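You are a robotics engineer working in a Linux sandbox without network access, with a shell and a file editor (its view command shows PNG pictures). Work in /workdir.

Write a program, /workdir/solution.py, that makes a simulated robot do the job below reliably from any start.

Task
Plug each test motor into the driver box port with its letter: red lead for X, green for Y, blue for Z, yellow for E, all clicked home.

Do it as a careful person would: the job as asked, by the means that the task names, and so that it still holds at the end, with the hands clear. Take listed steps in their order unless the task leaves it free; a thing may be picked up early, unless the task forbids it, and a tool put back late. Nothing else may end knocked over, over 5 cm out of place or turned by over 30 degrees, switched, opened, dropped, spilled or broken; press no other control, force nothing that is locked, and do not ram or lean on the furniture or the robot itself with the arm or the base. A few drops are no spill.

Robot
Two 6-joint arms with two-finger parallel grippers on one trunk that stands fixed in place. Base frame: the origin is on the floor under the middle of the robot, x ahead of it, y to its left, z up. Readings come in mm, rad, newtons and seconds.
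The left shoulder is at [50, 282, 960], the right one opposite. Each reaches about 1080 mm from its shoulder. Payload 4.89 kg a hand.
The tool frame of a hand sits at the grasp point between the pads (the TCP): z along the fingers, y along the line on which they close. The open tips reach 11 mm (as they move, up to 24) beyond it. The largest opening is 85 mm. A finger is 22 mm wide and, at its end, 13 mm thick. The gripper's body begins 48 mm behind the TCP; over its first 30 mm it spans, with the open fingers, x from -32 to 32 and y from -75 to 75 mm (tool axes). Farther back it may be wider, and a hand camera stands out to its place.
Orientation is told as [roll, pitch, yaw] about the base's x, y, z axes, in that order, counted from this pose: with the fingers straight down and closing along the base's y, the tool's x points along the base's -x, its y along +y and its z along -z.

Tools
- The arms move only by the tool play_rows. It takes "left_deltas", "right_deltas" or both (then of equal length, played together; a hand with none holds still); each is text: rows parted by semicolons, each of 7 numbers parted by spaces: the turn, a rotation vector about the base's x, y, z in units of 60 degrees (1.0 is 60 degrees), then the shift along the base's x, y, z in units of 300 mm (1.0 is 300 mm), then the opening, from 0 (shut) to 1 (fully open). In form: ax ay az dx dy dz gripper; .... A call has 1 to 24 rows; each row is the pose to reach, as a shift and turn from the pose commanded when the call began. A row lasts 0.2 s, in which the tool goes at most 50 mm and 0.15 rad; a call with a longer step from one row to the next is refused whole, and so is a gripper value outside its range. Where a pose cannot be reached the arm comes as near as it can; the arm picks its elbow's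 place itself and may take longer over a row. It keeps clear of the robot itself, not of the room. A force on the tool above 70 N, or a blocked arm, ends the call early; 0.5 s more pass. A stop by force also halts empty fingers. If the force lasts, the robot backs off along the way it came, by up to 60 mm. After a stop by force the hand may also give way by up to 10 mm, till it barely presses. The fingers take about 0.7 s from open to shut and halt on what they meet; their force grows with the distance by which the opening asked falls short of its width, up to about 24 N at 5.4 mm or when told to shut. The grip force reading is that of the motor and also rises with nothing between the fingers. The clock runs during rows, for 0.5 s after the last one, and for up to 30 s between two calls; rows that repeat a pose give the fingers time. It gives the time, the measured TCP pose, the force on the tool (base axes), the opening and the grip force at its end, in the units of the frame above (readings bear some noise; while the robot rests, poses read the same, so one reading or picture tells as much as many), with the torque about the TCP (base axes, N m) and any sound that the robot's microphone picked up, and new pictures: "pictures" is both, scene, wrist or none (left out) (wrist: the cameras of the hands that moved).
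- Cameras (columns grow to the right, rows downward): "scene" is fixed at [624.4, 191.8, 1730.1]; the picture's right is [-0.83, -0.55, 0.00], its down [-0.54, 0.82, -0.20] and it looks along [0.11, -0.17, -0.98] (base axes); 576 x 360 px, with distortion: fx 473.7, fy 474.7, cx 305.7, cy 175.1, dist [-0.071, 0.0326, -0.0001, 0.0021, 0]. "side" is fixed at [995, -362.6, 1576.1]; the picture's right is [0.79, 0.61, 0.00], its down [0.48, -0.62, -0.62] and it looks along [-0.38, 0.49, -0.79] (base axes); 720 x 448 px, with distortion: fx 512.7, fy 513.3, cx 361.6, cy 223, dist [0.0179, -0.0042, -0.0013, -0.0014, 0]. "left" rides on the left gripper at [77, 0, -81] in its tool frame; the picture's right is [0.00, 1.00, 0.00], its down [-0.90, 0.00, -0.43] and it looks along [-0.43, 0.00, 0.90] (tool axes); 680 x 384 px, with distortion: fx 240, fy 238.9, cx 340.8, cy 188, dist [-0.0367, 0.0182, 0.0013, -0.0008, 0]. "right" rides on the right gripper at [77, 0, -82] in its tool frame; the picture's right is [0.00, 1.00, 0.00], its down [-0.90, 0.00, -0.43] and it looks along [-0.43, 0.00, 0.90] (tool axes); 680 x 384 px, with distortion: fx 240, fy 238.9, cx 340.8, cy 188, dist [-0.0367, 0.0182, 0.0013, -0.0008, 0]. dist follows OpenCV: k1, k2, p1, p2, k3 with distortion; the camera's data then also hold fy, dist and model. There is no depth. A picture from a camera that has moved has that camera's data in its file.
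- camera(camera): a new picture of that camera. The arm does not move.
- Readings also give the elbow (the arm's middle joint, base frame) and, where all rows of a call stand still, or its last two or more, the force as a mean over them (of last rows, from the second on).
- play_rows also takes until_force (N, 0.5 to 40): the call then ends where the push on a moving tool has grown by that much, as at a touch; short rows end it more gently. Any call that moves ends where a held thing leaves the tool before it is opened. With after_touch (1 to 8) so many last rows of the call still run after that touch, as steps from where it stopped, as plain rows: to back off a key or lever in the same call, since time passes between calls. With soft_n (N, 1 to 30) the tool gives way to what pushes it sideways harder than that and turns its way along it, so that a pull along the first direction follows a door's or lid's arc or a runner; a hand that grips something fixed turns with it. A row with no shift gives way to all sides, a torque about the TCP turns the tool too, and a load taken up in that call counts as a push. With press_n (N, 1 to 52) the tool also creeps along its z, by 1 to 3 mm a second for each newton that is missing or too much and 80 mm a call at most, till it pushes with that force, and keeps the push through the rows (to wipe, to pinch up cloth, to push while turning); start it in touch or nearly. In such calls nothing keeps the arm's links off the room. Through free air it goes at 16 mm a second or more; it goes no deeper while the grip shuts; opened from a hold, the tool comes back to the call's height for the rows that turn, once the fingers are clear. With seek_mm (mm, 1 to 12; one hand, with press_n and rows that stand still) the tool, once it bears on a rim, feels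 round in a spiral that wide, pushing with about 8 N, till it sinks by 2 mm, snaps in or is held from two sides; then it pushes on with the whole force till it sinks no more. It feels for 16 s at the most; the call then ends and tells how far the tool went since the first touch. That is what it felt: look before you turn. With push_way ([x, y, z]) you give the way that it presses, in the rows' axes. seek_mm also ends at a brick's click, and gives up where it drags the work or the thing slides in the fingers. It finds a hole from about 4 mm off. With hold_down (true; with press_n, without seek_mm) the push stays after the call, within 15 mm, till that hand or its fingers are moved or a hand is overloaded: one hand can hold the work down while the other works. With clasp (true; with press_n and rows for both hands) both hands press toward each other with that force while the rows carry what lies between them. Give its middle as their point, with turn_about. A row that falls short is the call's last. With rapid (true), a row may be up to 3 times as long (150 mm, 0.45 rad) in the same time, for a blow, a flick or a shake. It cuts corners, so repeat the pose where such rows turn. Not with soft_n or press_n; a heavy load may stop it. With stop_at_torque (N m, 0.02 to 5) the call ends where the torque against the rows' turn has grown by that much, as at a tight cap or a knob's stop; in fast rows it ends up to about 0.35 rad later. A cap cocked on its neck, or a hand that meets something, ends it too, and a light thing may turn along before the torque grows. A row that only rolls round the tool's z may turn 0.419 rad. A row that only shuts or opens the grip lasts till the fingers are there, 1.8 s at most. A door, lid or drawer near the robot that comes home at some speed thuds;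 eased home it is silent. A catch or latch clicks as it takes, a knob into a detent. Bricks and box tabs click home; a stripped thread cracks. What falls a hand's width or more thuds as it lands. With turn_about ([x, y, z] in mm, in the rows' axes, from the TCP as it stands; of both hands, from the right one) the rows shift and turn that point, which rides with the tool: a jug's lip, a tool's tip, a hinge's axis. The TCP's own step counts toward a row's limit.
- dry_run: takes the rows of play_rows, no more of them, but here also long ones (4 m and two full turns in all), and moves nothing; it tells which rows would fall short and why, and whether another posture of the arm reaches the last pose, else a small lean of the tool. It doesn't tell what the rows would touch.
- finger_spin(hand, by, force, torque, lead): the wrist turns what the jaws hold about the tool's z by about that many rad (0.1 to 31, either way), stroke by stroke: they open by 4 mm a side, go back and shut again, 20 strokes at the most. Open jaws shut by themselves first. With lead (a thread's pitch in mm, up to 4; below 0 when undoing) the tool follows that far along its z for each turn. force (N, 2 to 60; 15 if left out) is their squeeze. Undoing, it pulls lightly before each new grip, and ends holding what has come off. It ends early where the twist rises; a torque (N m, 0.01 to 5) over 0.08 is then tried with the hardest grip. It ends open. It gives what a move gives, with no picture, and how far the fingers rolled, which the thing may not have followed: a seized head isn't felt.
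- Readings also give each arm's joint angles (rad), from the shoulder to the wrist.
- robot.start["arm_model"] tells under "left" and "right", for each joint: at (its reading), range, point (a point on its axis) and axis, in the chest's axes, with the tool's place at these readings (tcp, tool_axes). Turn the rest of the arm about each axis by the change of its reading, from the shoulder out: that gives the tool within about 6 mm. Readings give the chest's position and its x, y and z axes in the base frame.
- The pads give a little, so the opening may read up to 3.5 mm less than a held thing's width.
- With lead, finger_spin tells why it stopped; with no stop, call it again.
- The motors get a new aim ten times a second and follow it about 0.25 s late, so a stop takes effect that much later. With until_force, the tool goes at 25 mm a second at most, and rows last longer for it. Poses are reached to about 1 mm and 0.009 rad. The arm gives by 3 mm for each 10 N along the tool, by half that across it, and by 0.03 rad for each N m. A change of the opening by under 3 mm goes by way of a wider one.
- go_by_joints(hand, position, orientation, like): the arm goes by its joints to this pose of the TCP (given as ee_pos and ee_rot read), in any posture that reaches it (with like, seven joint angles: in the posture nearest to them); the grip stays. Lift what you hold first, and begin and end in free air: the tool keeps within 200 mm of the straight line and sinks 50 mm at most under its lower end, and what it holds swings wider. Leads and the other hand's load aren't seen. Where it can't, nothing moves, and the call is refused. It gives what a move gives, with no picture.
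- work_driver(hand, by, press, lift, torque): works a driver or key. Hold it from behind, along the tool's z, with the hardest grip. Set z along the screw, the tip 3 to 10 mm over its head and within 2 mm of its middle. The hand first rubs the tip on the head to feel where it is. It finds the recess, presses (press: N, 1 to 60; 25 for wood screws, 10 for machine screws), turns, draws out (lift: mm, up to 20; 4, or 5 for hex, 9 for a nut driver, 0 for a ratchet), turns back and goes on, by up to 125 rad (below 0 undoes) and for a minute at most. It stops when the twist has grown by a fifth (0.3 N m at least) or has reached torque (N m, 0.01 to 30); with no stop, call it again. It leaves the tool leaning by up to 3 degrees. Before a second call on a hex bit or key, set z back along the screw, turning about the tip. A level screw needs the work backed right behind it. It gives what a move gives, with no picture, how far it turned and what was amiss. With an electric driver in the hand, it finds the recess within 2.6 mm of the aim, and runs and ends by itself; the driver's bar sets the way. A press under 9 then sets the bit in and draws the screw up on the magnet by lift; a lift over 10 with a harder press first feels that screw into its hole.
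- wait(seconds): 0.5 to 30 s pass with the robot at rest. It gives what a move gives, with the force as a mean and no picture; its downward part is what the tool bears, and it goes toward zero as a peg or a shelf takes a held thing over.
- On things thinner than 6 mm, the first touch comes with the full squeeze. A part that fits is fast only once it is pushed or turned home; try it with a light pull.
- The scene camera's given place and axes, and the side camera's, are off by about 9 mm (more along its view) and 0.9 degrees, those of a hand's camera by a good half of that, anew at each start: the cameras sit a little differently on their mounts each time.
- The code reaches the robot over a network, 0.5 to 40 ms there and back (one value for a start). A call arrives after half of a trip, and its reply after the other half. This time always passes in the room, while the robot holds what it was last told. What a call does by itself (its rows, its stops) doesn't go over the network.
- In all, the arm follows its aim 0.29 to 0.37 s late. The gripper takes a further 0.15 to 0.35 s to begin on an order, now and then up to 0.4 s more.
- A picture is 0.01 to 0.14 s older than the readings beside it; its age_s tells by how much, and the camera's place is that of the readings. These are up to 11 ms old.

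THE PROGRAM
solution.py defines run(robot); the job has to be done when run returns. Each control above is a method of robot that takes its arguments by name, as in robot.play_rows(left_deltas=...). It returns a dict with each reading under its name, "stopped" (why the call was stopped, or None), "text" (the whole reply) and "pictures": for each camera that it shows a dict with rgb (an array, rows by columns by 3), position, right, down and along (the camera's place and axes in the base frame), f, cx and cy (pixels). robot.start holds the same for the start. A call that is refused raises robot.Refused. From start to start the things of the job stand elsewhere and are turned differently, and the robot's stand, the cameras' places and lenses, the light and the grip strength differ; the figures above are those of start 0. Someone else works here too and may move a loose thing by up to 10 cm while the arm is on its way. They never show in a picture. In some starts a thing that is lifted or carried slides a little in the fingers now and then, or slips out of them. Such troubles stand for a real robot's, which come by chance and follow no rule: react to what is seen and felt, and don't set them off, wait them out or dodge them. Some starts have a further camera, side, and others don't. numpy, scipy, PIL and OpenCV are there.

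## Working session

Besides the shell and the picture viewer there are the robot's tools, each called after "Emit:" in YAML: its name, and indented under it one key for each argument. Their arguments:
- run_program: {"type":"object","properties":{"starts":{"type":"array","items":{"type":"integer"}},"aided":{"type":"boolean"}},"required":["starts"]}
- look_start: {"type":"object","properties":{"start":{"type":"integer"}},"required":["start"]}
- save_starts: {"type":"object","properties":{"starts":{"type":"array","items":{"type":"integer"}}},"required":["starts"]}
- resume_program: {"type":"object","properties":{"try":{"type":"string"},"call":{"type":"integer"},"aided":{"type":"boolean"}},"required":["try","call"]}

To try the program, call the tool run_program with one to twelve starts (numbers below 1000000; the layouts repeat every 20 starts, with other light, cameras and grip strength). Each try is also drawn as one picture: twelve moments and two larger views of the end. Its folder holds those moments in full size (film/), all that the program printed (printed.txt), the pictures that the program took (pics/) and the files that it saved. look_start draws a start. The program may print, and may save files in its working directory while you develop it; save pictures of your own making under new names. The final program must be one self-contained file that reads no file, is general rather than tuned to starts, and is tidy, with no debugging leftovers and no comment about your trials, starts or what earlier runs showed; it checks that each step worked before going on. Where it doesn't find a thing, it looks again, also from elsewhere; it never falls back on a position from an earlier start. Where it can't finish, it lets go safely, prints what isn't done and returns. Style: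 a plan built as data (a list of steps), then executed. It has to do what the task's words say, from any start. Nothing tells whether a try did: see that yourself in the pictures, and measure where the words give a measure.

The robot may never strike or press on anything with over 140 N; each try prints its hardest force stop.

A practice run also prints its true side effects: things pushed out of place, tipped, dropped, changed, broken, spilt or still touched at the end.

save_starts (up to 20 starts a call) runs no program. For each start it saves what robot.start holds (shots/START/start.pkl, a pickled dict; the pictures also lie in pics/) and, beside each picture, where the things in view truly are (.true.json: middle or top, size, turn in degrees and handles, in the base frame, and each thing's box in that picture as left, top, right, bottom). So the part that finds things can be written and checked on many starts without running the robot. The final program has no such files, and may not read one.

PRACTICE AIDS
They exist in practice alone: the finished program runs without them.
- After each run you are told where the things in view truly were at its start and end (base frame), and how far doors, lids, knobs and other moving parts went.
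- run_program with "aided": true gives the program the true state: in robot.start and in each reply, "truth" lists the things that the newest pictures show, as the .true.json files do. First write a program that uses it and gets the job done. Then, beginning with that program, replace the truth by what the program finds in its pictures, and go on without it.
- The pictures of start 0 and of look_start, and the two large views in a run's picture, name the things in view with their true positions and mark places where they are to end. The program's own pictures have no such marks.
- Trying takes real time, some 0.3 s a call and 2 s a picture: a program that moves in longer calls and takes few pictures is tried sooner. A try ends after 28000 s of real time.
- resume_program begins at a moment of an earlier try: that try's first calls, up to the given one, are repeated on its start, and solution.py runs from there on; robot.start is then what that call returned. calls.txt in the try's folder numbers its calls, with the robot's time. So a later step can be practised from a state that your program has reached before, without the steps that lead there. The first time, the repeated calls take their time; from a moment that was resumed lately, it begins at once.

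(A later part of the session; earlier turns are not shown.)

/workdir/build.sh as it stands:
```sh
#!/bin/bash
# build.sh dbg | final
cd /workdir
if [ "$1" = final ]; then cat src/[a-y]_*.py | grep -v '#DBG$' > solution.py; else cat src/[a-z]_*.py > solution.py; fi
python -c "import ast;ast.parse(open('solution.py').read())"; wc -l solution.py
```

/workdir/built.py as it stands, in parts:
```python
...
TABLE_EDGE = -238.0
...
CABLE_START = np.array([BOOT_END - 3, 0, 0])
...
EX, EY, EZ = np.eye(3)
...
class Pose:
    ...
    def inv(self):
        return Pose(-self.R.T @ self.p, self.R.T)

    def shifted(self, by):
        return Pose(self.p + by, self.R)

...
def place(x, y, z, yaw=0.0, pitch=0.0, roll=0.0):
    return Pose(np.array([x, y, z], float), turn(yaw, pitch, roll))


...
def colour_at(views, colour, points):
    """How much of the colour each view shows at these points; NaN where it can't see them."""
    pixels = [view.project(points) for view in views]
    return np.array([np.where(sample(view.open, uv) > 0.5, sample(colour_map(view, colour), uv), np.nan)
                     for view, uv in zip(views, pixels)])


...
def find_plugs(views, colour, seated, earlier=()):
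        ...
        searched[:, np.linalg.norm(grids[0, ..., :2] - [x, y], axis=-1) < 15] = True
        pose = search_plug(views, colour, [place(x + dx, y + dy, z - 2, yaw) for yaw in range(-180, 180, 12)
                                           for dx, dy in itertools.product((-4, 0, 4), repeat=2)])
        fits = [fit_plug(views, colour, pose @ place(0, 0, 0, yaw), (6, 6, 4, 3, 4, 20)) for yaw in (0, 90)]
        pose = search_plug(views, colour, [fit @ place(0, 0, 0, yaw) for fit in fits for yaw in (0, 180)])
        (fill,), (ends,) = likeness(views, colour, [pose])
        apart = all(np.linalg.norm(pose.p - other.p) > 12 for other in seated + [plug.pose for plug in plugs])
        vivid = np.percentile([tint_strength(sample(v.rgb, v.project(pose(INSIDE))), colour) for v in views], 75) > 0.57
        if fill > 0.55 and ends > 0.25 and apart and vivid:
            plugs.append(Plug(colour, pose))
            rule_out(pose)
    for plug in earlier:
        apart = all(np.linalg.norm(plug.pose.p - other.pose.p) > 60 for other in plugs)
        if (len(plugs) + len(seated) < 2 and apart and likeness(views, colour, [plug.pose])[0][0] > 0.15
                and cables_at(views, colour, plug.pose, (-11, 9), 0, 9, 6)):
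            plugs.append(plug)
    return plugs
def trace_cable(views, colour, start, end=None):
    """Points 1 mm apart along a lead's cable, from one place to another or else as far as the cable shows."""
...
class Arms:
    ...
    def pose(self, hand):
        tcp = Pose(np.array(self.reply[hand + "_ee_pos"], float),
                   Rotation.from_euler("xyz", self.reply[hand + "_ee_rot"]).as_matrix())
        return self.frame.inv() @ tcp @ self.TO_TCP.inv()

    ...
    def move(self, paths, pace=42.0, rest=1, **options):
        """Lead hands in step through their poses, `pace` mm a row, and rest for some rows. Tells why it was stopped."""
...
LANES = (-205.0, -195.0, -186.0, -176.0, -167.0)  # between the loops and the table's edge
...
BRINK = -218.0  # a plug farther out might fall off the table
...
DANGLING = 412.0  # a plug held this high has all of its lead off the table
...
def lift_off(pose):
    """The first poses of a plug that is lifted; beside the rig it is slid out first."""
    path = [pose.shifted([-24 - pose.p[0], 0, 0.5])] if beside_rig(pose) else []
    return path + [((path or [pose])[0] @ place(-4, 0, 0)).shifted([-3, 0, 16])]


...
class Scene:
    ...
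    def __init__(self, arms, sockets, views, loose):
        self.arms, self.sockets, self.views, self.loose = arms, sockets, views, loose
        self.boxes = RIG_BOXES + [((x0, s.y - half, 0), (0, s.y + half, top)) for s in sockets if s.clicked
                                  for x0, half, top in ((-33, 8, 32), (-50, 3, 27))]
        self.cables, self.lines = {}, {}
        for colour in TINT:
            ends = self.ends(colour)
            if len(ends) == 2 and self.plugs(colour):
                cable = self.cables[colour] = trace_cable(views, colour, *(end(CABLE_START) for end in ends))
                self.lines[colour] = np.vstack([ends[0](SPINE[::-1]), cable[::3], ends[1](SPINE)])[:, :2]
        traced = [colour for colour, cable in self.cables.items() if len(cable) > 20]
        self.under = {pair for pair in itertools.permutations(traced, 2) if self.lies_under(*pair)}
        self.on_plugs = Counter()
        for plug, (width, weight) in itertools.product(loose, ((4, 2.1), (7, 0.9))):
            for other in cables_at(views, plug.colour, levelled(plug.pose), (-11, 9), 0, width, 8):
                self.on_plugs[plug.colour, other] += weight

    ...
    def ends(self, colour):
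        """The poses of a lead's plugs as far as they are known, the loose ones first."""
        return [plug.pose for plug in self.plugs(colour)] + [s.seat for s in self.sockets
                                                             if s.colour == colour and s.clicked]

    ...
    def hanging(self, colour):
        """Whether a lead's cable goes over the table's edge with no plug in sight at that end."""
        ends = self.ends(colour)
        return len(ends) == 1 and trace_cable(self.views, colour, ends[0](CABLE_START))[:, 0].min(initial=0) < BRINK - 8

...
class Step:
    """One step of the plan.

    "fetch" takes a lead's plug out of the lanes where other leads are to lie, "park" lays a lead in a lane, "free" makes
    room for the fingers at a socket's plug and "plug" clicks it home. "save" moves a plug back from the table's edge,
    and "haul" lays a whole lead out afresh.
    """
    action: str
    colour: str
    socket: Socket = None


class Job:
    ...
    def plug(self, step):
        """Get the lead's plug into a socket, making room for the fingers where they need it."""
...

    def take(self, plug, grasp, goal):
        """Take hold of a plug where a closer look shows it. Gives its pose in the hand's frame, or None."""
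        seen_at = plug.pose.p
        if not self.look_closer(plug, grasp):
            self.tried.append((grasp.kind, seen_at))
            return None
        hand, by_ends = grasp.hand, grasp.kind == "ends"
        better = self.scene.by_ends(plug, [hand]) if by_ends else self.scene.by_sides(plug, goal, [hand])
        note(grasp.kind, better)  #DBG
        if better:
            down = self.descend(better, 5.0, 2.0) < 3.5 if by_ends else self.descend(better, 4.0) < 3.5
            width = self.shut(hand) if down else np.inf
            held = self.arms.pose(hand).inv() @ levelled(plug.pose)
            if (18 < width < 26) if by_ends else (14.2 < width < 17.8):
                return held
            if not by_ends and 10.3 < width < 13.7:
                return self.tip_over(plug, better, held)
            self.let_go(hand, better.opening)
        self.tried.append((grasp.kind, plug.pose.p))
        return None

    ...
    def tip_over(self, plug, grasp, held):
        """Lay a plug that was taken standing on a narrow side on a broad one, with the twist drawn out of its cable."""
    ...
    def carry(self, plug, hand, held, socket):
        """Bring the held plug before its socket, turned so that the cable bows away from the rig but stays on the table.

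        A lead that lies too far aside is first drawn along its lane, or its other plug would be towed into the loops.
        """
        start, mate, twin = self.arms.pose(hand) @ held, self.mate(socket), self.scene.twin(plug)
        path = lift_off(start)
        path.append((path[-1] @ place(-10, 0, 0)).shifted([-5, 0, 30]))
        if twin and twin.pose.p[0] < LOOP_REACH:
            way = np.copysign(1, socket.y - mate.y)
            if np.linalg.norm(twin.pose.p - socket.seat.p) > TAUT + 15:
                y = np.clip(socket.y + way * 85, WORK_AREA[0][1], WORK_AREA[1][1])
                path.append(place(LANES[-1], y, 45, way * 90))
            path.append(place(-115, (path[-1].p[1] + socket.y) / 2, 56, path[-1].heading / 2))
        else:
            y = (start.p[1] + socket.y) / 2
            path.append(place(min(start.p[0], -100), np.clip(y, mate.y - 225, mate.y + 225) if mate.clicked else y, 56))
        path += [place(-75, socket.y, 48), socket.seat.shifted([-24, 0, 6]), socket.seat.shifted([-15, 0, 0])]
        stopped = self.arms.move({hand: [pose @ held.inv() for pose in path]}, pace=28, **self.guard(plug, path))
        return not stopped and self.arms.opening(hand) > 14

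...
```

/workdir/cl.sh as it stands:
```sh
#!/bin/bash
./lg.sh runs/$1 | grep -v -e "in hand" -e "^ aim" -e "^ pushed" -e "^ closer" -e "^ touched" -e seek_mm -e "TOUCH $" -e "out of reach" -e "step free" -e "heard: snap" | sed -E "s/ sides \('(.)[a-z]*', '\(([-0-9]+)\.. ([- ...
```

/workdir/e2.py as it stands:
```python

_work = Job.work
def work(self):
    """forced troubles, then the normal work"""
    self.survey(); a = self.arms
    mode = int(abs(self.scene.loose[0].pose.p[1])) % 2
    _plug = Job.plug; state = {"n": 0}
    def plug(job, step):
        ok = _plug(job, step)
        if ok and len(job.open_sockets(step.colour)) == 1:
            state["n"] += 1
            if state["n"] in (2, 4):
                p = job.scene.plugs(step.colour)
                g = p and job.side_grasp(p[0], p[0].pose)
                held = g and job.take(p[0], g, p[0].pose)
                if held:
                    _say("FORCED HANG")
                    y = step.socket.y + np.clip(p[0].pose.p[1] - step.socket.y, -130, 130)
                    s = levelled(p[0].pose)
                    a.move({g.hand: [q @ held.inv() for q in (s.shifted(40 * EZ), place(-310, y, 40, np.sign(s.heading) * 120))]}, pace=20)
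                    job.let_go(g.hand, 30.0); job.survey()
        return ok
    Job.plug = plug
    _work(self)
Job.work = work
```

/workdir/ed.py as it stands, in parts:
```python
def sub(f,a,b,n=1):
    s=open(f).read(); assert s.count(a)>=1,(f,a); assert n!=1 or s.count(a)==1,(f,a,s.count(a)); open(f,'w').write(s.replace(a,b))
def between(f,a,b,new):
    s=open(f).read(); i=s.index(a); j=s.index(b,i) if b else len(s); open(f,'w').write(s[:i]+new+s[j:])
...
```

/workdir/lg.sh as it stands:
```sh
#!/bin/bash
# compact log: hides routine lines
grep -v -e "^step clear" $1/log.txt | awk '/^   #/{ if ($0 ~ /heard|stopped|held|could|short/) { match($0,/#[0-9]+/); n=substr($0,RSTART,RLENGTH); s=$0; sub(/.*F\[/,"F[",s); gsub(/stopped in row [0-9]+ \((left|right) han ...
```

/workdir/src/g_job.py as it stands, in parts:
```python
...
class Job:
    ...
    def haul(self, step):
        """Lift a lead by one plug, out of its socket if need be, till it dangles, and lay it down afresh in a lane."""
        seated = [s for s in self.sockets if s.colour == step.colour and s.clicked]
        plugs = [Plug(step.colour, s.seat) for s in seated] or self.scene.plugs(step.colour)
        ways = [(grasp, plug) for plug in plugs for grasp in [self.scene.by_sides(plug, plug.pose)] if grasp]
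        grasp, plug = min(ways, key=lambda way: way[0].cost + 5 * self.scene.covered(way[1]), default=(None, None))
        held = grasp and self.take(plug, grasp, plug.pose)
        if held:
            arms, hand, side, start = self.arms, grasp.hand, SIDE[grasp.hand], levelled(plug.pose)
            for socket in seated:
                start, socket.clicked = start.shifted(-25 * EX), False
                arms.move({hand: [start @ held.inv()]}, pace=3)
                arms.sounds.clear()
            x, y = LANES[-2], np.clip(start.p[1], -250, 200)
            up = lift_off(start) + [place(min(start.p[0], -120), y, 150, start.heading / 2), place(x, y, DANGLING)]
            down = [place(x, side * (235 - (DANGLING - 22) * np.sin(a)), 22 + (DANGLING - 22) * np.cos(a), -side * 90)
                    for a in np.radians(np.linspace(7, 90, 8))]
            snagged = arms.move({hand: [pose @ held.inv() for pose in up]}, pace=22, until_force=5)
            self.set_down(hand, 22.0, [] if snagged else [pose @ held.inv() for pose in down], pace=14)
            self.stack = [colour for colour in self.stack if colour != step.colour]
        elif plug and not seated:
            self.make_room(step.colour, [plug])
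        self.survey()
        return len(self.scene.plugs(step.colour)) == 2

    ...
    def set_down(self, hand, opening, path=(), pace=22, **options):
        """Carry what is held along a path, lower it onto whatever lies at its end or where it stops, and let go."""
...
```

View /workdir/v/a.png

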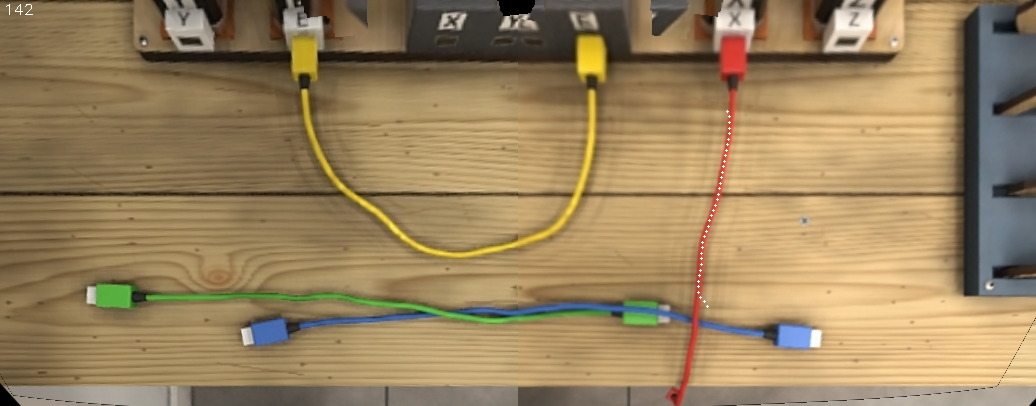

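```bash
cd /workdir && cat > /tmp/e.py <<'EOF'
from ed import *
sub(F,'''        ends = self.ends(colour)
        return len(ends) == 1 and trace_cable(self.views, colour, ends[0](CABLE_START))[:, 0].min(initial=0) < BRINK - 8
''','''        edge = np.linspace([TABLE_EDGE + 5, -400, 3], [TABLE_EDGE + 5, 500, 3], 900)
        return len(self.ends(colour)) == 1 and (colour_at(self.views, colour, edge) > 0.7).sum() > 2
''')
sub(C,'''        if fill > 0.55 and ends > 0.25 and apart and vivid:''','''        if fill > 0.55 and ends > 0.25 and apart and vivid and pose.p[0] > TABLE_EDGE:''')
between(G,'''            x, y = LANES[-2], np.clip(start.p[1], -250, 200)''','''            self.stack = [colour for colour in self.stack if colour != step.colour]
        elif plug''','''            x, y = LANES[-2], np.clip(start.p[1], -250, 200)
            out = TABLE_EDGE if hanging else x
            up = lift_off(start) + [place(min(start.p[0], -120), y, 150, start.heading / 2), place(out, y, 250),
                                    place(out, y, DANGLING), place(x, y, DANGLING)]
            down = [place(x, side * (235 - (DANGLING - 22) * np.sin(a)), 22 + (DANGLING - 22) * np.cos(a), -side * 90)
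                    for a in np.radians(np.linspace(7, 90, 8))]
            if arms.move({hand: [pose @ held.inv() for pose in up]}, pace=22, until_force=6):
                down = [start.shifted([-20, 0, 60]), start.shifted(10 * EZ)]
            self.set_down(hand, 22.0, [pose @ held.inv() for pose in down], pace=14)
''')
sub(G,'''        seated = [s for s in self.sockets if s.colour == step.colour and s.clicked]
        plugs = [Plug''','''        hanging = self.scene.hanging(step.colour)
        seated = [s for s in self.sockets if s.colour == step.colour and s.clicked]
        plugs = [Plug''')
EOF
cat ed.py; python /tmp/e.py; sed -n '/def haul/,/def fetch/p' src/g_job.py
```

```text
def sub(f,a,b,n=1):
    s=open(f).read(); assert s.count(a)>=1,(f,a); assert n!=1 or s.count(a)==1,(f,a,s.count(a)); open(f,'w').write(s.replace(a,b))
def between(f,a,b,new):
    s=open(f).read(); i=s.index(a); j=s.index(b,i) if b else len(s); open(f,'w').write(s[:i]+new+s[j:])
H='src/a_head.py'; B='src/b_rig.py'; C='src/c_leads.py'; F='src/f_grasps.py'; G='src/g_job.py'; A='src/e_arms.py'; Z='src/z_debug.py'
    def haul(self, step):
        """Lift a lead by one plug, out of its socket if need be, till it dangles, and lay it down afresh in a lane."""
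        hanging = self.scene.hanging(step.colour)
        seated = [s for s in self.sockets if s.colour == step.colour and s.clicked]
        plugs = [Plug(step.colour, s.seat) for s in seated] or self.scene.plugs(step.colour)
        ways = [(grasp, plug) for plug in plugs for grasp in [self.scene.by_sides(plug, plug.pose)] if grasp]
        grasp, plug = min(ways, key=lambda way: way[0].cost + 5 * self.scene.covered(way[1]), default=(None, None))
        held = grasp and self.take(plug, grasp, plug.pose)
        if held:
            arms, hand, side, start = self.arms, grasp.hand, SIDE[grasp.hand], levelled(plug.pose)
            for socket in seated:
                start, socket.clicked = start.shifted(-25 * EX), False
                arms.move({hand: [start @ held.inv()]}, pace=3)
                arms.sounds.clear()
            x, y = LANES[-2], np.clip(start.p[1], -250, 200)
            out = TABLE_EDGE if hanging else x
            up = lift_off(start) + [place(min(start.p[0], -120), y, 150, start.heading / 2), place(out, y, 250),
                                    place(out, y, DANGLING), place(x, y, DANGLING)]
            down = [place(x, side * (235 - (DANGLING - 22) * np.sin(a)), 22 + (DANGLING - 22) * np.cos(a), -side * 90)
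                    for a in np.radians(np.linspace(7, 90, 8))]
            if arms.move({hand: [pose @ held.inv() for pose in up]}, pace=22, until_force=6):
                down = [start.shifted([-20, 0, 60]), start.shifted(10 * EZ)]
            self.set_down(hand, 22.0, [pose @ held.inv() for pose in down], pace=14)
            self.stack = [colour for colour in self.stack if colour != step.colour]
        elif plug and not seated:
            self.make_room(step.colour, [plug])
        self.survey()
        return len(self.scene.plugs(step.colour)) == 2

    def fetch(self, step):
```

```bash
cd /workdir && ./build.sh dbg && cat e2.py >> solution.py
```

```text
1708 solution.py
```

Emit:
run_program:
  starts: [161,164,165,172]
  aided: true

```text
start 161: the program ran to its end; ended at 774 s after 318 calls; force stops 0; side effects: red lead a on the floor; red lead b on the floor; picture: runs/022_start161/film.png
truly, at the start (base frame, mm): red motor lead middle [800.0, 98.0, 742.0]; red plug middle [812.0, 288.0, 746.0], turned -3.0 degrees; red plug middle [789.0, -91.0, 746.0], turned 177.0 degrees; green motor lead middle [761.0, 160.0, 743.0]; green plug middle [732.0, 341.0, 746.0], turned 21.0 degrees; green plug middle [715.0, -20.0, 746.0], turned 151.0 degrees; blue motor lead middle [720.0, 70.0, 742.0]; blue plug middle [694.0, 258.0, 746.0], turned 5.0 degrees; blue plug middle [730.0, -117.0, 746.0], turned 174.0 degrees; yellow motor lead middle [874.0, 73.0, 742.0]; yellow plug middle [866.0, 263.0, 746.0], turned 2.0 degrees; yellow plug middle [881.0, -117.0, 746.0], turned -178.0 degrees; flank rib middle [737.0, -303.0, 778.0], turned -90.0 degrees; loin rib middle [737.0, -395.0, 773.0], turned -90.0 degrees; chest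 rib middle [849.0, -303.0, 781.0], turned -90.0 degrees
truly, at the end (base frame, mm): red motor lead middle [683.0, -121.0, 8.0]; red plug middle [632.0, 37.0, 8.0], turned 170.0 degrees; red plug middle [594.0, -261.0, 11.0], turned 30.0 degrees; green motor lead middle [791.0, 195.0, 755.0]; green plug middle [880.0, 295.0, 766.0], turned -90.0 degrees; green plug middle [880.0, 89.0, 767.0], turned -90.0 degrees; blue motor lead middle [790.0, -50.0, 755.0]; blue plug middle [880.0, -155.0, 766.0], turned -90.0 degrees; blue plug middle [880.0, 51.0, 767.0], turned -90.0 degrees; yellow motor lead middle [791.0, 111.0, 751.0]; yellow plug middle [880.0, 219.0, 766.0], turned -90.0 degrees; yellow plug middle [880.0, 12.0, 766.0], turned -90.0 degrees; flank rib middle [737.0, -303.0, 778.0], turned -90.0 degrees; chest rib middle [849.0, -303.0, 781.0], turned -90.0 degrees; neck frill middle [905.0, -307.0, 780.0], turned -90.0 degrees; loin rib middle [737.0, -395.0, 773.0], turned -90.0 degrees
Not done: no plug is clicked home in port X, motor X.

start 164: the program ran to its end; ended at 803 s after 324 calls; force stops 0; side effects: none; picture: runs/022_start164/film.png
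truly, at the start (base frame, mm): red motor lead middle [791.0, 60.0, 742.0]; red plug middle [799.0, 250.0, 746.0], turned -2.0 degrees; red plug middle [783.0, -130.0, 746.0], turned 178.0 degrees; green motor lead middle [726.0, 178.0, 742.0]; green plug middle [750.0, 366.0, 746.0], turned -7.0 degrees; green plug middle [703.0, -11.0, 746.0], turned 173.0 degrees; blue motor lead middle [787.0, 238.0, 742.0]; blue plug middle [827.0, 424.0, 746.0], turned -12.0 degrees; blue plug middle [747.0, 53.0, 746.0], turned 168.0 degrees; yellow motor lead middle [817.0, 136.0, 742.0]; yellow plug middle [820.0, 326.0, 746.0], turned -4.0 degrees; yellow plug middle [821.0, -54.0, 746.0], turned -179.0 degrees; flank rib middle [737.0, -253.0, 778.0], turned -90.0 degrees; loin rib middle [737.0, -345.0, 773.0], turned -90.0 degrees
truly, at the end (base frame, mm): red motor lead middle [790.0, 75.0, 755.0]; red plug middle [880.0, -30.0, 766.0], turned -90.0 degrees; red plug middle [880.0, 177.0, 766.0], turned -90.0 degrees; green motor lead middle [790.0, 244.0, 753.0]; green plug middle [880.0, 344.0, 766.0], turned -90.0 degrees; green plug middle [880.0, 139.0, 766.0], turned -90.0 degrees; blue motor lead middle [791.0, -4.0, 752.0]; blue plug middle [880.0, -105.0, 766.0], turned -90.0 degrees; blue plug middle [880.0, 101.0, 766.0], turned -90.0 degrees; yellow motor lead middle [791.0, 161.0, 751.0]; yellow plug middle [880.0, 269.0, 766.0], turned -90.0 degrees; yellow plug middle [880.0, 63.0, 766.0], turned -90.0 degrees; flank rib middle [737.0, -253.0, 778.0], turned -90.0 degrees; chest rib middle [849.0, -253.0, 781.0], turned -90.0 degrees; neck frill middle [905.0, -257.0, 780.0], turned -90.0 degrees; loin rib middle [737.0, -345.0, 773.0], turned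 -90.0 degrees
All four leads are clicked home.

start 165: the program ran to its end; ended at 599 s after 232 calls; force stops 0; side effects: none; picture: runs/022_start165/film.png
truly, at the start (base frame, mm): red motor lead middle [771.0, 135.0, 742.0]; red plug middle [747.0, 324.0, 746.0], turned 7.0 degrees; red plug middle [794.0, -53.0, 746.0], turned -173.0 degrees; green motor lead middle [705.0, -52.0, 742.0]; green plug middle [716.0, 138.0, 746.0], turned -3.0 degrees; green plug middle [694.0, -242.0, 746.0], turned 177.0 degrees; blue motor lead middle [726.0, 10.0, 742.0]; blue plug middle [735.0, 199.0, 746.0], turned -3.0 degrees; blue plug middle [717.0, -180.0, 746.0], turned 177.0 degrees; yellow motor lead middle [834.0, 46.0, 742.0]; yellow plug middle [840.0, 236.0, 746.0], turned -2.0 degrees; yellow plug middle [829.0, -144.0, 746.0], turned 178.0 degrees; flank rib middle [737.0, -303.0, 778.0], turned -90.0 degrees; loin rib middle [737.0, -395.0, 773.0], turned -90.0 degrees; chest rib middle [849.0, -303.0, 781.0], turned -90.0 degrees; small tail bone middle [737.0, -467.0, 767.0], turned -90.0 degrees
truly, at the end (base frame, mm): red motor lead middle [790.0, 23.0, 754.0]; red plug middle [880.0, 127.0, 766.0], turned -90.0 degrees; red plug middle [880.0, -80.0, 766.0], turned -90.0 degrees; green motor lead middle [790.0, 190.0, 755.0]; green plug middle [880.0, 89.0, 766.0], turned -90.0 degrees; green plug middle [880.0, 295.0, 766.0], turned -90.0 degrees; blue motor lead middle [791.0, -45.0, 752.0]; blue plug middle [880.0, 51.0, 766.0], turned -90.0 degrees; blue plug middle [880.0, -155.0, 766.0], turned -90.0 degrees; yellow motor lead middle [791.0, 111.0, 752.0]; yellow plug middle [880.0, 220.0, 766.0],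 turned -90.0 degrees; yellow plug middle [880.0, 13.0, 766.0], turned -90.0 degrees; flank rib middle [737.0, -303.0, 778.0], turned -90.0 degrees; chest rib middle [849.0, -303.0, 781.0], turned -90.0 degrees; neck frill middle [905.0, -307.0, 780.0], turned -90.0 degrees; loin rib middle [737.0, -395.0, 773.0], turned -90.0 degrees
All four leads are clicked home.

start 172: the program ran to its end; ended at 798 s after 304 calls; force stops 0; side effects: none; picture: runs/022_start172/film.png
truly, at the start (base frame, mm): red motor lead middle [858.0, -22.0, 742.0]; red plug middle [859.0, 168.0, 746.0], turned 0.0 degrees; red plug middle [857.0, -212.0, 746.0], turned 180.0 degrees; green motor lead middle [747.0, 8.0, 745.0]; green plug middle [721.0, 193.0, 746.0], turned 16.0 degrees; green plug middle [752.0, -181.0, 746.0], turned -178.0 degrees; blue motor lead middle [741.0, 74.0, 743.0]; blue plug middle [741.0, 263.0, 746.0], turned 1.0 degrees; blue plug middle [730.0, -113.0, 746.0], turned 166.0 degrees; yellow motor lead middle [814.0, -1.0, 742.0]; yellow plug middle [814.0, 189.0, 746.0], turned 0.0 degrees; yellow plug middle [815.0, -191.0, 746.0], turned -180.0 degrees; flank rib middle [737.0, -303.0, 778.0], turned -90.0 degrees; loin rib middle [737.0, -395.0, 773.0], turned -90.0 degrees; chest rib middle [849.0, -303.0, 781.0], turned -90.0 degrees; dinosaur spine middle [793.0, -425.0, 772.0], turned -90.0 degrees
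truly, at the end (base frame, mm): red motor lead middle [791.0, 28.0, 752.0]; red plug middle [880.0, 127.0, 766.0], turned -90.0 degrees; red plug middle [880.0, -80.0, 766.0], turned -90.0 degrees; green motor lead middle [792.0, 180.0, 754.0]; green plug middle [880.0, 89.0, 766.0], turned -91.0 degrees; green plug middle [880.0, 295.0, 766.0], turned -90.0 degrees; blue motor lead middle [789.0, -53.0, 753.0]; blue plug middle [880.0, 51.0, 766.0], turned -90.0 degrees; blue plug middle [880.0, -155.0, 766.0], turned -90.0 degrees; yellow motor lead middle [791.0, 110.0, 753.0]; yellow plug middle [880.0, 13.0, 766.0], turned -91.0 degrees; yellow plug middle [880.0, 219.0, 766.0], turned -90.0 degrees; flank rib middle [737.0, -303.0, 778.0], turned -90.0 degrees; chest rib middle [849.0, -303.0, 781.0], turned -90.0 degrees; neck frill middle [905.0, -307.0, 780.0], turned -90.0 degrees; loin rib middle [737.0, -395.0, 773.0], turned -90.0 degrees
All four leads are clicked home.
```

```bash
cd /workdir && ./cl.sh 022_start161 | grep -A30 "FORCED HANG" | head -50; grep -n -A22 "step haul" runs/022_start161/log.txt | cut -c1-220 | head -60
```

```text
 Sl(-205 120) 1.19 FORCED HANG
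> pEmEmX g(-166 292|87) g(-179 -79|-93) b(-193 176|104) b(-194 -195|-101) b<g g_b1 [bg]
  MISMATCH red (-264.9 -102.8 -138.9|147 87 0)
step haul red None
 Sr(-13 -149) 1.09    #140 F[0.4 0.6 0.2] o16.0   ['heard: pop']
   #141 F[-0.1  0.3 -0.7] o0.0 {'until_force': 6} the held thing left the tool; the commanded pose is now the measured one 
> pEmE r(-166 -125|10) g(-166 292|94) g(-179 -79|-92) b(-193 175|104) b(-195 -194|-99) b<g g_b1 [bg]
  MISMATCH red (-270.0 -133.5 -294.9|-116 87 0)
step haul red None
 Sr(-165 -124) 2.6 tip over [-166.3 -122.9   14.3]
 Sr(-176 -129) 1.83 tip over [-176.6 -131.    15.8]
   #167 F[ 0.3 -0.2  0. ] o25.9   ['heard: thud, thud']
> pEmE g(-166 308|96) g(-180 -63|-90) b(-190 179|101) b(-202 -190|-99) b<g g_b3 [bg]
  MISMATCH red (-255.4 -28.8 -732.9|-100 0 0)
  MISMATCH red (-292.1 -334.1 -730.6|120 -11 0)
step plug red port X
step plug red motor X
step plug green motor Y
 Sl(-165 305) 0.05  sought (-0.4 0.3 2.2|0 6 -0)
> pEmYmE g(-179 -65|-91) b(-189 178|99) b(-201 -191|-102) b<g g<b g_b3 [b]
  MISMATCH red (-255.4 -28.8 -732.9|-100 0 0)
  MISMATCH red (-292.1 -334.1 -730.6|120 -11 0)
step plug green port Y
 cable ('left', '(-156.8 91.1 0.5|62 0 0)', 18.0, 3.0, '(-138.1 126.5 14.5|62 0 0)')
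> pEmYmE g(-184 -26|-83) b(-189 180|104) b(-200 -189|-103) b<g [b]
  MISMATCH red (-255.4 -28.8 -732.9|-100 0 0)
  MISMATCH red (-292.1 -334.1 -730.6|120 -11 0)
 Sl(-184 -24) 1.07  sought (0.1 0.0 2.8|-0 0 -0)
> pYpEmYmE b(-189 180|104) b(-200 -190|-103) [b]
  MISMATCH red (-255.4 -28.8 -732.9|-100 0 0)
  MISMATCH red (-292.1 -334.1 -730.6|120 -11 0)
--
 Sl(-185 63) 0.05 FORCED HANG
> pYpEmYmEmZ []
  MISMATCH red (-255.4 -28.8 -732.9|-100 0 0)
  MISMATCH red (-292.1 -334.1 -730.6|120 -11 0)
  MISMATCH blue (-267.8 -181.8 -136.9|160 86 0)
step haul blue None
 Sr(-13 -225) 1.14    #264 F[-0.9  0.2 -0.2] o16.0   ['heard: pop']
> pYpEmYmE b(-176 156|92) b(-189 -210|-107) [b]
  MISMATCH red (-255.4 -28.8 -732.9|-100 0 0)
  MISMATCH red (-292.1 -334.1 -730.6|120 -11 0)
step plug blue motor Z
 Sr(-189 -208) 0.05  sought (-0.1 -0.1 1.9|-0 5 -1)
> pYpEmYmEmZ b(-176 66|98) []
  MISMATCH red (-255.4 -28.8 -732.9|-100 0 0)
  MISMATCH red (-292.1 -334.1 -730.6|120 -11 0)
step plug blue port Z
 Sl(-175 65) 0.05 > pYpZpEmYmEmZ []
  MISMATCH red (-255.4 -28.8 -732.9|-100 0 0)
203:step haul red None
204-   #134 331.6 l(-188.6 295.9 230.6|-0 -0 -0) off [1.4 0.9 0.6] F[ 0.1  0.5 -0.2] o30.1 r(-13.3 -148.1 70.5|0 -20 0) off [ 0.2  1.9 -2.4] F[0.5 0.2 0. ] o26.8   
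205-   #135 332.4 r(-13.2 -148.1 70.8|0 -20 0) off [0.  0.1 0.3] F[0.1 0.3 0. ] o26.8 {'pictures': 'wrist'}  
206- closer red (-12.0 -150.0 25.6|0 0 0) -> (-12.2 -149.9 25.8|0 1 -0) true (-12.1 -149.7 25.1|0 0 0) 0.97 0.50
207- sides ('right', '(-13.7 -149.9 25.0|0 -20 -0)', 27.0, 1.09, None)
208-   #136 333.8 r(-14.7 -149.4 47.6|0 -20 0) off [-1.   0.5  0.6] F[-0.7  0.6  0.5] o26.8   
209-   #137 334.8 r(-14.2 -150.6 47.5|0 -20 0) off [-0.2 -0.8  0.3] F[-0.8  0.1  0. ] o26.8   
210-   #138 337.5 r(-13.6 -149.7 24.3|0 -20 0) off [ 0.1  0.2 -0.7] F[-0.1 -0.4 -0.6] o26.8 {'until_force': 4.0}  
211-   #139 338.9 r(-13.8 -149.8 24.3|0 -20 -0) off [-0.2 -0.2  0. ] F[-0.  -0.3  0.1] o16.0   
212-   #140 341.6 r(-38.8 -148.5 24.3|0 -20 -0) off [-0.   1.3  0. ] F[0.4 0.6 0.2] o16.0   ['heard: pop']
213-   #141 346.6 r(-93.4 -149.5 108.8|0 -19 -0) off [  84.2    0.3 -301.8] F[-0.1  0.3 -0.7] o0.0 {'until_force': 6} stopped in row 6 (right hand): the held thing left the tool; the commanded pose is now the measured on
214-   #142 349.0 r(-39.1 -150.3 35.6|0 -20 -0) off [-0.3 -0.5  1.3] F[ 0.4 -0.1  0.1] o0.0   
215-   #143 350.9 r(-39.1 -150.3 35.7|0 -20 -0) off [0.  0.  0.1] F[-0.2 -0.1  0.1] o22.0   
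216-   #144 352.1 r(-46.8 -149.0 100.2|0 -20 0) off [ 0.3  1.3 -0.5] F[ 0.3 -0.7  0. ] o22.0   
217-   #145 354.4 l(-105.2 98.5 200.5|0 0 -10) off [-0.2 -1.5  0.5] F[ 0.5 -0.7  0.5] o30.1 r(-105.6 -99.8 200.1|0 -0 10) off [-0.6  0.2  0.1] F[-0.6  0.3  0.4] o22.0 {'pictures': 'wrist'}  
218-   #146 358.0 l(-60.6 129.3 229.5|10 -5 -14) off [-0.6 -0.7 -0.5] F[0.6 0.4 0.5] o30.1 r(-59.9 -130.3 230.3|-10 -5 14) off [ 0.1 -0.3  0.3] F[0.3 0.1 0.3] o22.0 {'pictures': 'wrist'}  
219-   #147 360.2 l(-150.3 108.6 169.7|-10 -10 -12) off [-0.3 -1.4 -0.3] F[-0.7 -0.3 -0.5] o30.1 r(-150.5 -109.7 171.0|10 -10 12) off [-0.5  0.3  1. ] F[-0.3 -0.3 -0.2] o22.0 {'pictures': 'wrist'}  
220-   #148 362.7 l(-119.8 251.9 199.8|0 0 -5) off [ 0.2  1.9 -0.2] F[-0.2  0.4  0.5] o30.1 r(-119.5 -249.6 198.0|0 0 5) off [ 0.5  0.4 -2. ] F[-0.4 -0.6  0.4] o22.0 {'pictures': 'wrist'}  
221-survey pEmE r(-166 -125 8|10) g(-166 292 6|94) g(-179 -79 7|-92) b(-193 175 7|104) b(-195 -194 7|-99) b<g g_b1 [bg]
222-  MISMATCH red (-270.0 -133.5 -294.9|-116 87 0)
223:step haul red None
224-   #149 365.4 l(-189.4 297.1 230.2|-0 0 0) off [0.6 2.1 0.2] F[ 0.8 -0.6 -0.1] o30.1 r(-166.2 -128.2 57.7|10 -12 -0) off [ 1.7 -2.7  2.5] F[-0.4  0.2 -0.2] o22.0   
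225-   #150 366.2 r(-166.2 -128.1 57.9|10 -12 -0) off [-0.   0.1  0.2] F[ 0.1  0.2 -0. ] o22.0 {'pictures': 'wrist'}  
226- closer red (-166.5 -125.2 8.1|10 -3 4) -> (-164.3 -124.4 8.4|13 -0 1) true (-166.1 -125.0 9.3|4 2 -0) 1.00 0.94
227- sides ('right', '(-165.8 -124.8 10.0|13 -12 8)', 27.0, 2.6, None)
228-   #151 367.8 r(-167.1 -124.0 30.5|13 -12 8) off [-1.3  0.8 -1.5] F[-1.   0.4 -0.7] o26.7   
229-   #152 368.9 r(-165.7 -124.8 31.5|13 -12 8) off [ 0.5 -0.2 -0.1] F[ 0.  -0.8 -0.3] o26.7   
230-   #153 371.6 r(-166.3 -123.4 9.6|13 -12 8) off [-0.5  1.4 -0.4] F[-0.4 -1.   0.2] o26.7 {'until_force': 4.0}  
231-   #154 372.8 r(-166.2 -123.4 9.7|13 -12 8) off [0.1 0.  0.1] F[ 0.  -0.3  0.3] o12.0   
232-tip over [-166.3 -122.9   14.3]
233-   #155 377.9 r(-166.9 -123.7 24.5|22 -8 -41) off [-0.6 -0.8  0.2] F[-0.6  0.3 -1. ] o12.0 {'until_force': 5}  
234-   #156 379.6 r(-166.2 -123.2 15.0|22 -8 -41) off [ 0.1 -0.3  4.3] F[ 0.3 -0.5  0.5] o12.0 {'until_force': 2} stopped in row 5 (right hand): the force on the tool changed by as much as was asked; the commanded pose n
235-   #157 381.7 r(-165.5 -123.4 17.4|22 -8 -41) off [ 0.7 -0.2  2.4] F[-0.8 -1.4  4.9] o25.3   
236-   #158 383.1 r(-182.7 -108.9 78.3|22 -8 -41) off [-0.6  0.4 -2.8] F[-0.4 -0.2  0.6] o26.2   
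237-   #159 385.9 l(-190.5 294.2 229.9|-0 0 0) off [-0.5 -0.8 -0.1] F[ 0.2  0.4 -0.4] o30.1 r(-165.9 -124.5 58.8|13 -12 8) off [-0.1  0.3  0.8] F[ 0.  -1.1  1. ] o27.0   
238-   #160 386.7 r(-165.9 -124.5 58.9|13 -12 8) off [0.  0.  0.1] F[ 0.   0.1 -0. ] o27.0 {'pictures': 'wrist'}  
239- closer red (-164.3 -124.4 8.4|13 -0 1) -> (-174.9 -129.3 8.1|9 1 -0) true (-172.7 -126.7 7.3|-81 2 -0) 0.85 0.75
240- sides ('right', '(-176.3 -129.5 7.3|9 -12 0)', 27.0, 1.83, None)
241-   #161 388.3 r(-176.3 -129.3 29.3|9 -12 0) off [0.1 0.2 0. ] F[ 0.  -0.9  0.4] o27.0   
242-   #162 391.0 r(-176.7 -130.2 6.8|9 -12 0) off [-0.3 -0.7 -0.5] F[ 0.1 -0.9 -1. ] o27.0 {'until_force': 4.0}  
243-   #163 392.2 r(-176.7 -130.3 6.8|9 -12 0) off [ 0.  -0.1  0. ] F[ 0.1  0.1 -0. ] o12.1   
244-tip over [-176.6 -131.    15.8]
245-   #164 397.4 r(-176.9 -130.2 25.6|18 -8 -48) off [-0.3  0.9 -0.2] F[ 0.   0.  -0.8] o12.1 {'until_force': 5}  
--
400:step haul blue None
401-   #259 622.5 l(-188.9 296.0 228.4|0 -0 -0) off [ 1.1  1.  -1.6] F[ 0.8 -0.6  0.1] o29.9 r(-12.9 -225.4 71.6|0 -20 -0) off [ 0.6 -0.4 -1.3] F[-0.3 -0.7  0. ] o26.7   
402-   #260 623.4 r(-12.9 -225.5 71.6|0 -20 -0) off [ 0.  -0.1  0. ] F[ 0.1 -0.1 -0.1] o26.7 {'pictures': 'wrist'}  
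403- closer blue (-12.0 -225.0 25.6|0 0 0) -> (-12.0 -225.1 25.7|0 0 0) true (-12.1 -224.7 25.1|0 0 0) 0.97 0.64
404- sides ('right', '(-13.5 -225.1 25.0|0 -20 -0)', 27.0, 1.14, None)
405-   #261 624.8 r(-13.9 -224.6 47.5|0 -20 -0) off [-0.4  0.4  0.5] F[-0.4 -0.2  0.4] o26.7   
406-   #262 627.6 r(-13.6 -224.2 26.0|0 -20 0) off [-0.1  0.9  1. ] F[ 0.2  0.7 -0.3] o26.7 {'until_force': 4.0}  
407-   #263 628.9 r(-13.6 -224.7 26.0|-0 -20 0) off [ 0.  -0.5 -0. ] F[-0.2 -0.8  0. ] o16.0   
408-   #264 631.5 r(-39.0 -223.8 25.5|0 -20 0) off [-0.4  0.9 -0.5] F[-0.9  0.2 -0.2] o16.0   ['heard: pop']
409-   #265 642.8 r(-209.9 -224.2 225.4|-1 -20 0) off [ -32.3    0.5 -186.9] F[-0.   0.9 -0.3] o16.0 {'until_force': 6}  
410-   #266 654.2 r(-178.1 -224.5 413.1|0 -20 0) off [-0.5  0.2  0.8] F[0.  0.  0.1] o16.0 {'until_force': 6}  
411-   #267 658.6 r(-176.3 -111.0 389.9|90 -20 0) off [   0.1 -264.4  367.7] F[-0.1  0.8  0.1] o16.0   
412-   #268 663.1 r(-175.4 86.2 236.5|90 -20 0) off [  1.  -67.2 214.2] F[-0.3  0.8 -0.1] o16.0   
413-   #269 667.3 r(-177.2 153.6 24.5|90 -20 0) off [-0.8  0.2  2.2] F[ 0.1 -0.2 -0.5] o16.0   
414-   #270 669.6 r(-175.9 154.1 6.1|90 -20 0) off [0.5 0.7 1.3] F[-0.1  0.5  0.8] o16.0 {'until_force': 2} stopped in row 7 (right hand): the force on the tool changed by as much as was asked; the commanded pose now l 
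415-   #271 671.3 r(-175.4 154.2 5.9|90 -20 0) off [ 0.6  0.1 -0.2] F[0.2 0.  0. ] o22.1   
```

```bash
cd /workdir && cat > /tmp/e.py <<'EOF'
from ed import *
sub(G,'''    def take(self, plug, grasp, goal):
''','''    def take(self, plug, grasp, goal, any_way_up=False):
''')
sub(G,'''                return self.tip_over(plug, better, held)''','''                return held if any_way_up else self.tip_over(plug, better, held)''')
sub(G,'''        held = grasp and self.take(plug, grasp, plug.pose)
        if held:
            arms, hand, side''','''        held = grasp and self.take(plug, grasp, plug.pose, any_way_up=True)
        if held:
            arms, hand, side''')
sub(G,'''    "fetch" takes a lead's plug out of the lanes where other leads are to lie, "park" lays a lead in a lane, "free" makes
    room for the fingers at a socket's plug and "plug" clicks it home. "save" moves a plug back from the table's edge,
    and "haul" lays a whole lead out afresh.
''','''    "fetch" takes a lead's plug out of the lanes where other leads are to lie, "park" lays a lead in a lane, "free"
    makes room for the fingers at a socket's plug and "plug" clicks it home. "save" moves a plug back from the table's
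    edge, and "haul" lays a whole lead out afresh.
''')
sub(G,'''"""Bring the held plug before its socket, turned so that the cable bows away from the rig but stays on the table.''','''"""Bring the held plug before its socket, so that the cable bows away from the rig but stays on the table.''')
EOF
python /tmp/e.py && ./build.sh dbg && awk 'length>120' src/[a-y]_*.py | head; cp -r src src_v5
```

```text
1708 solution.py
```

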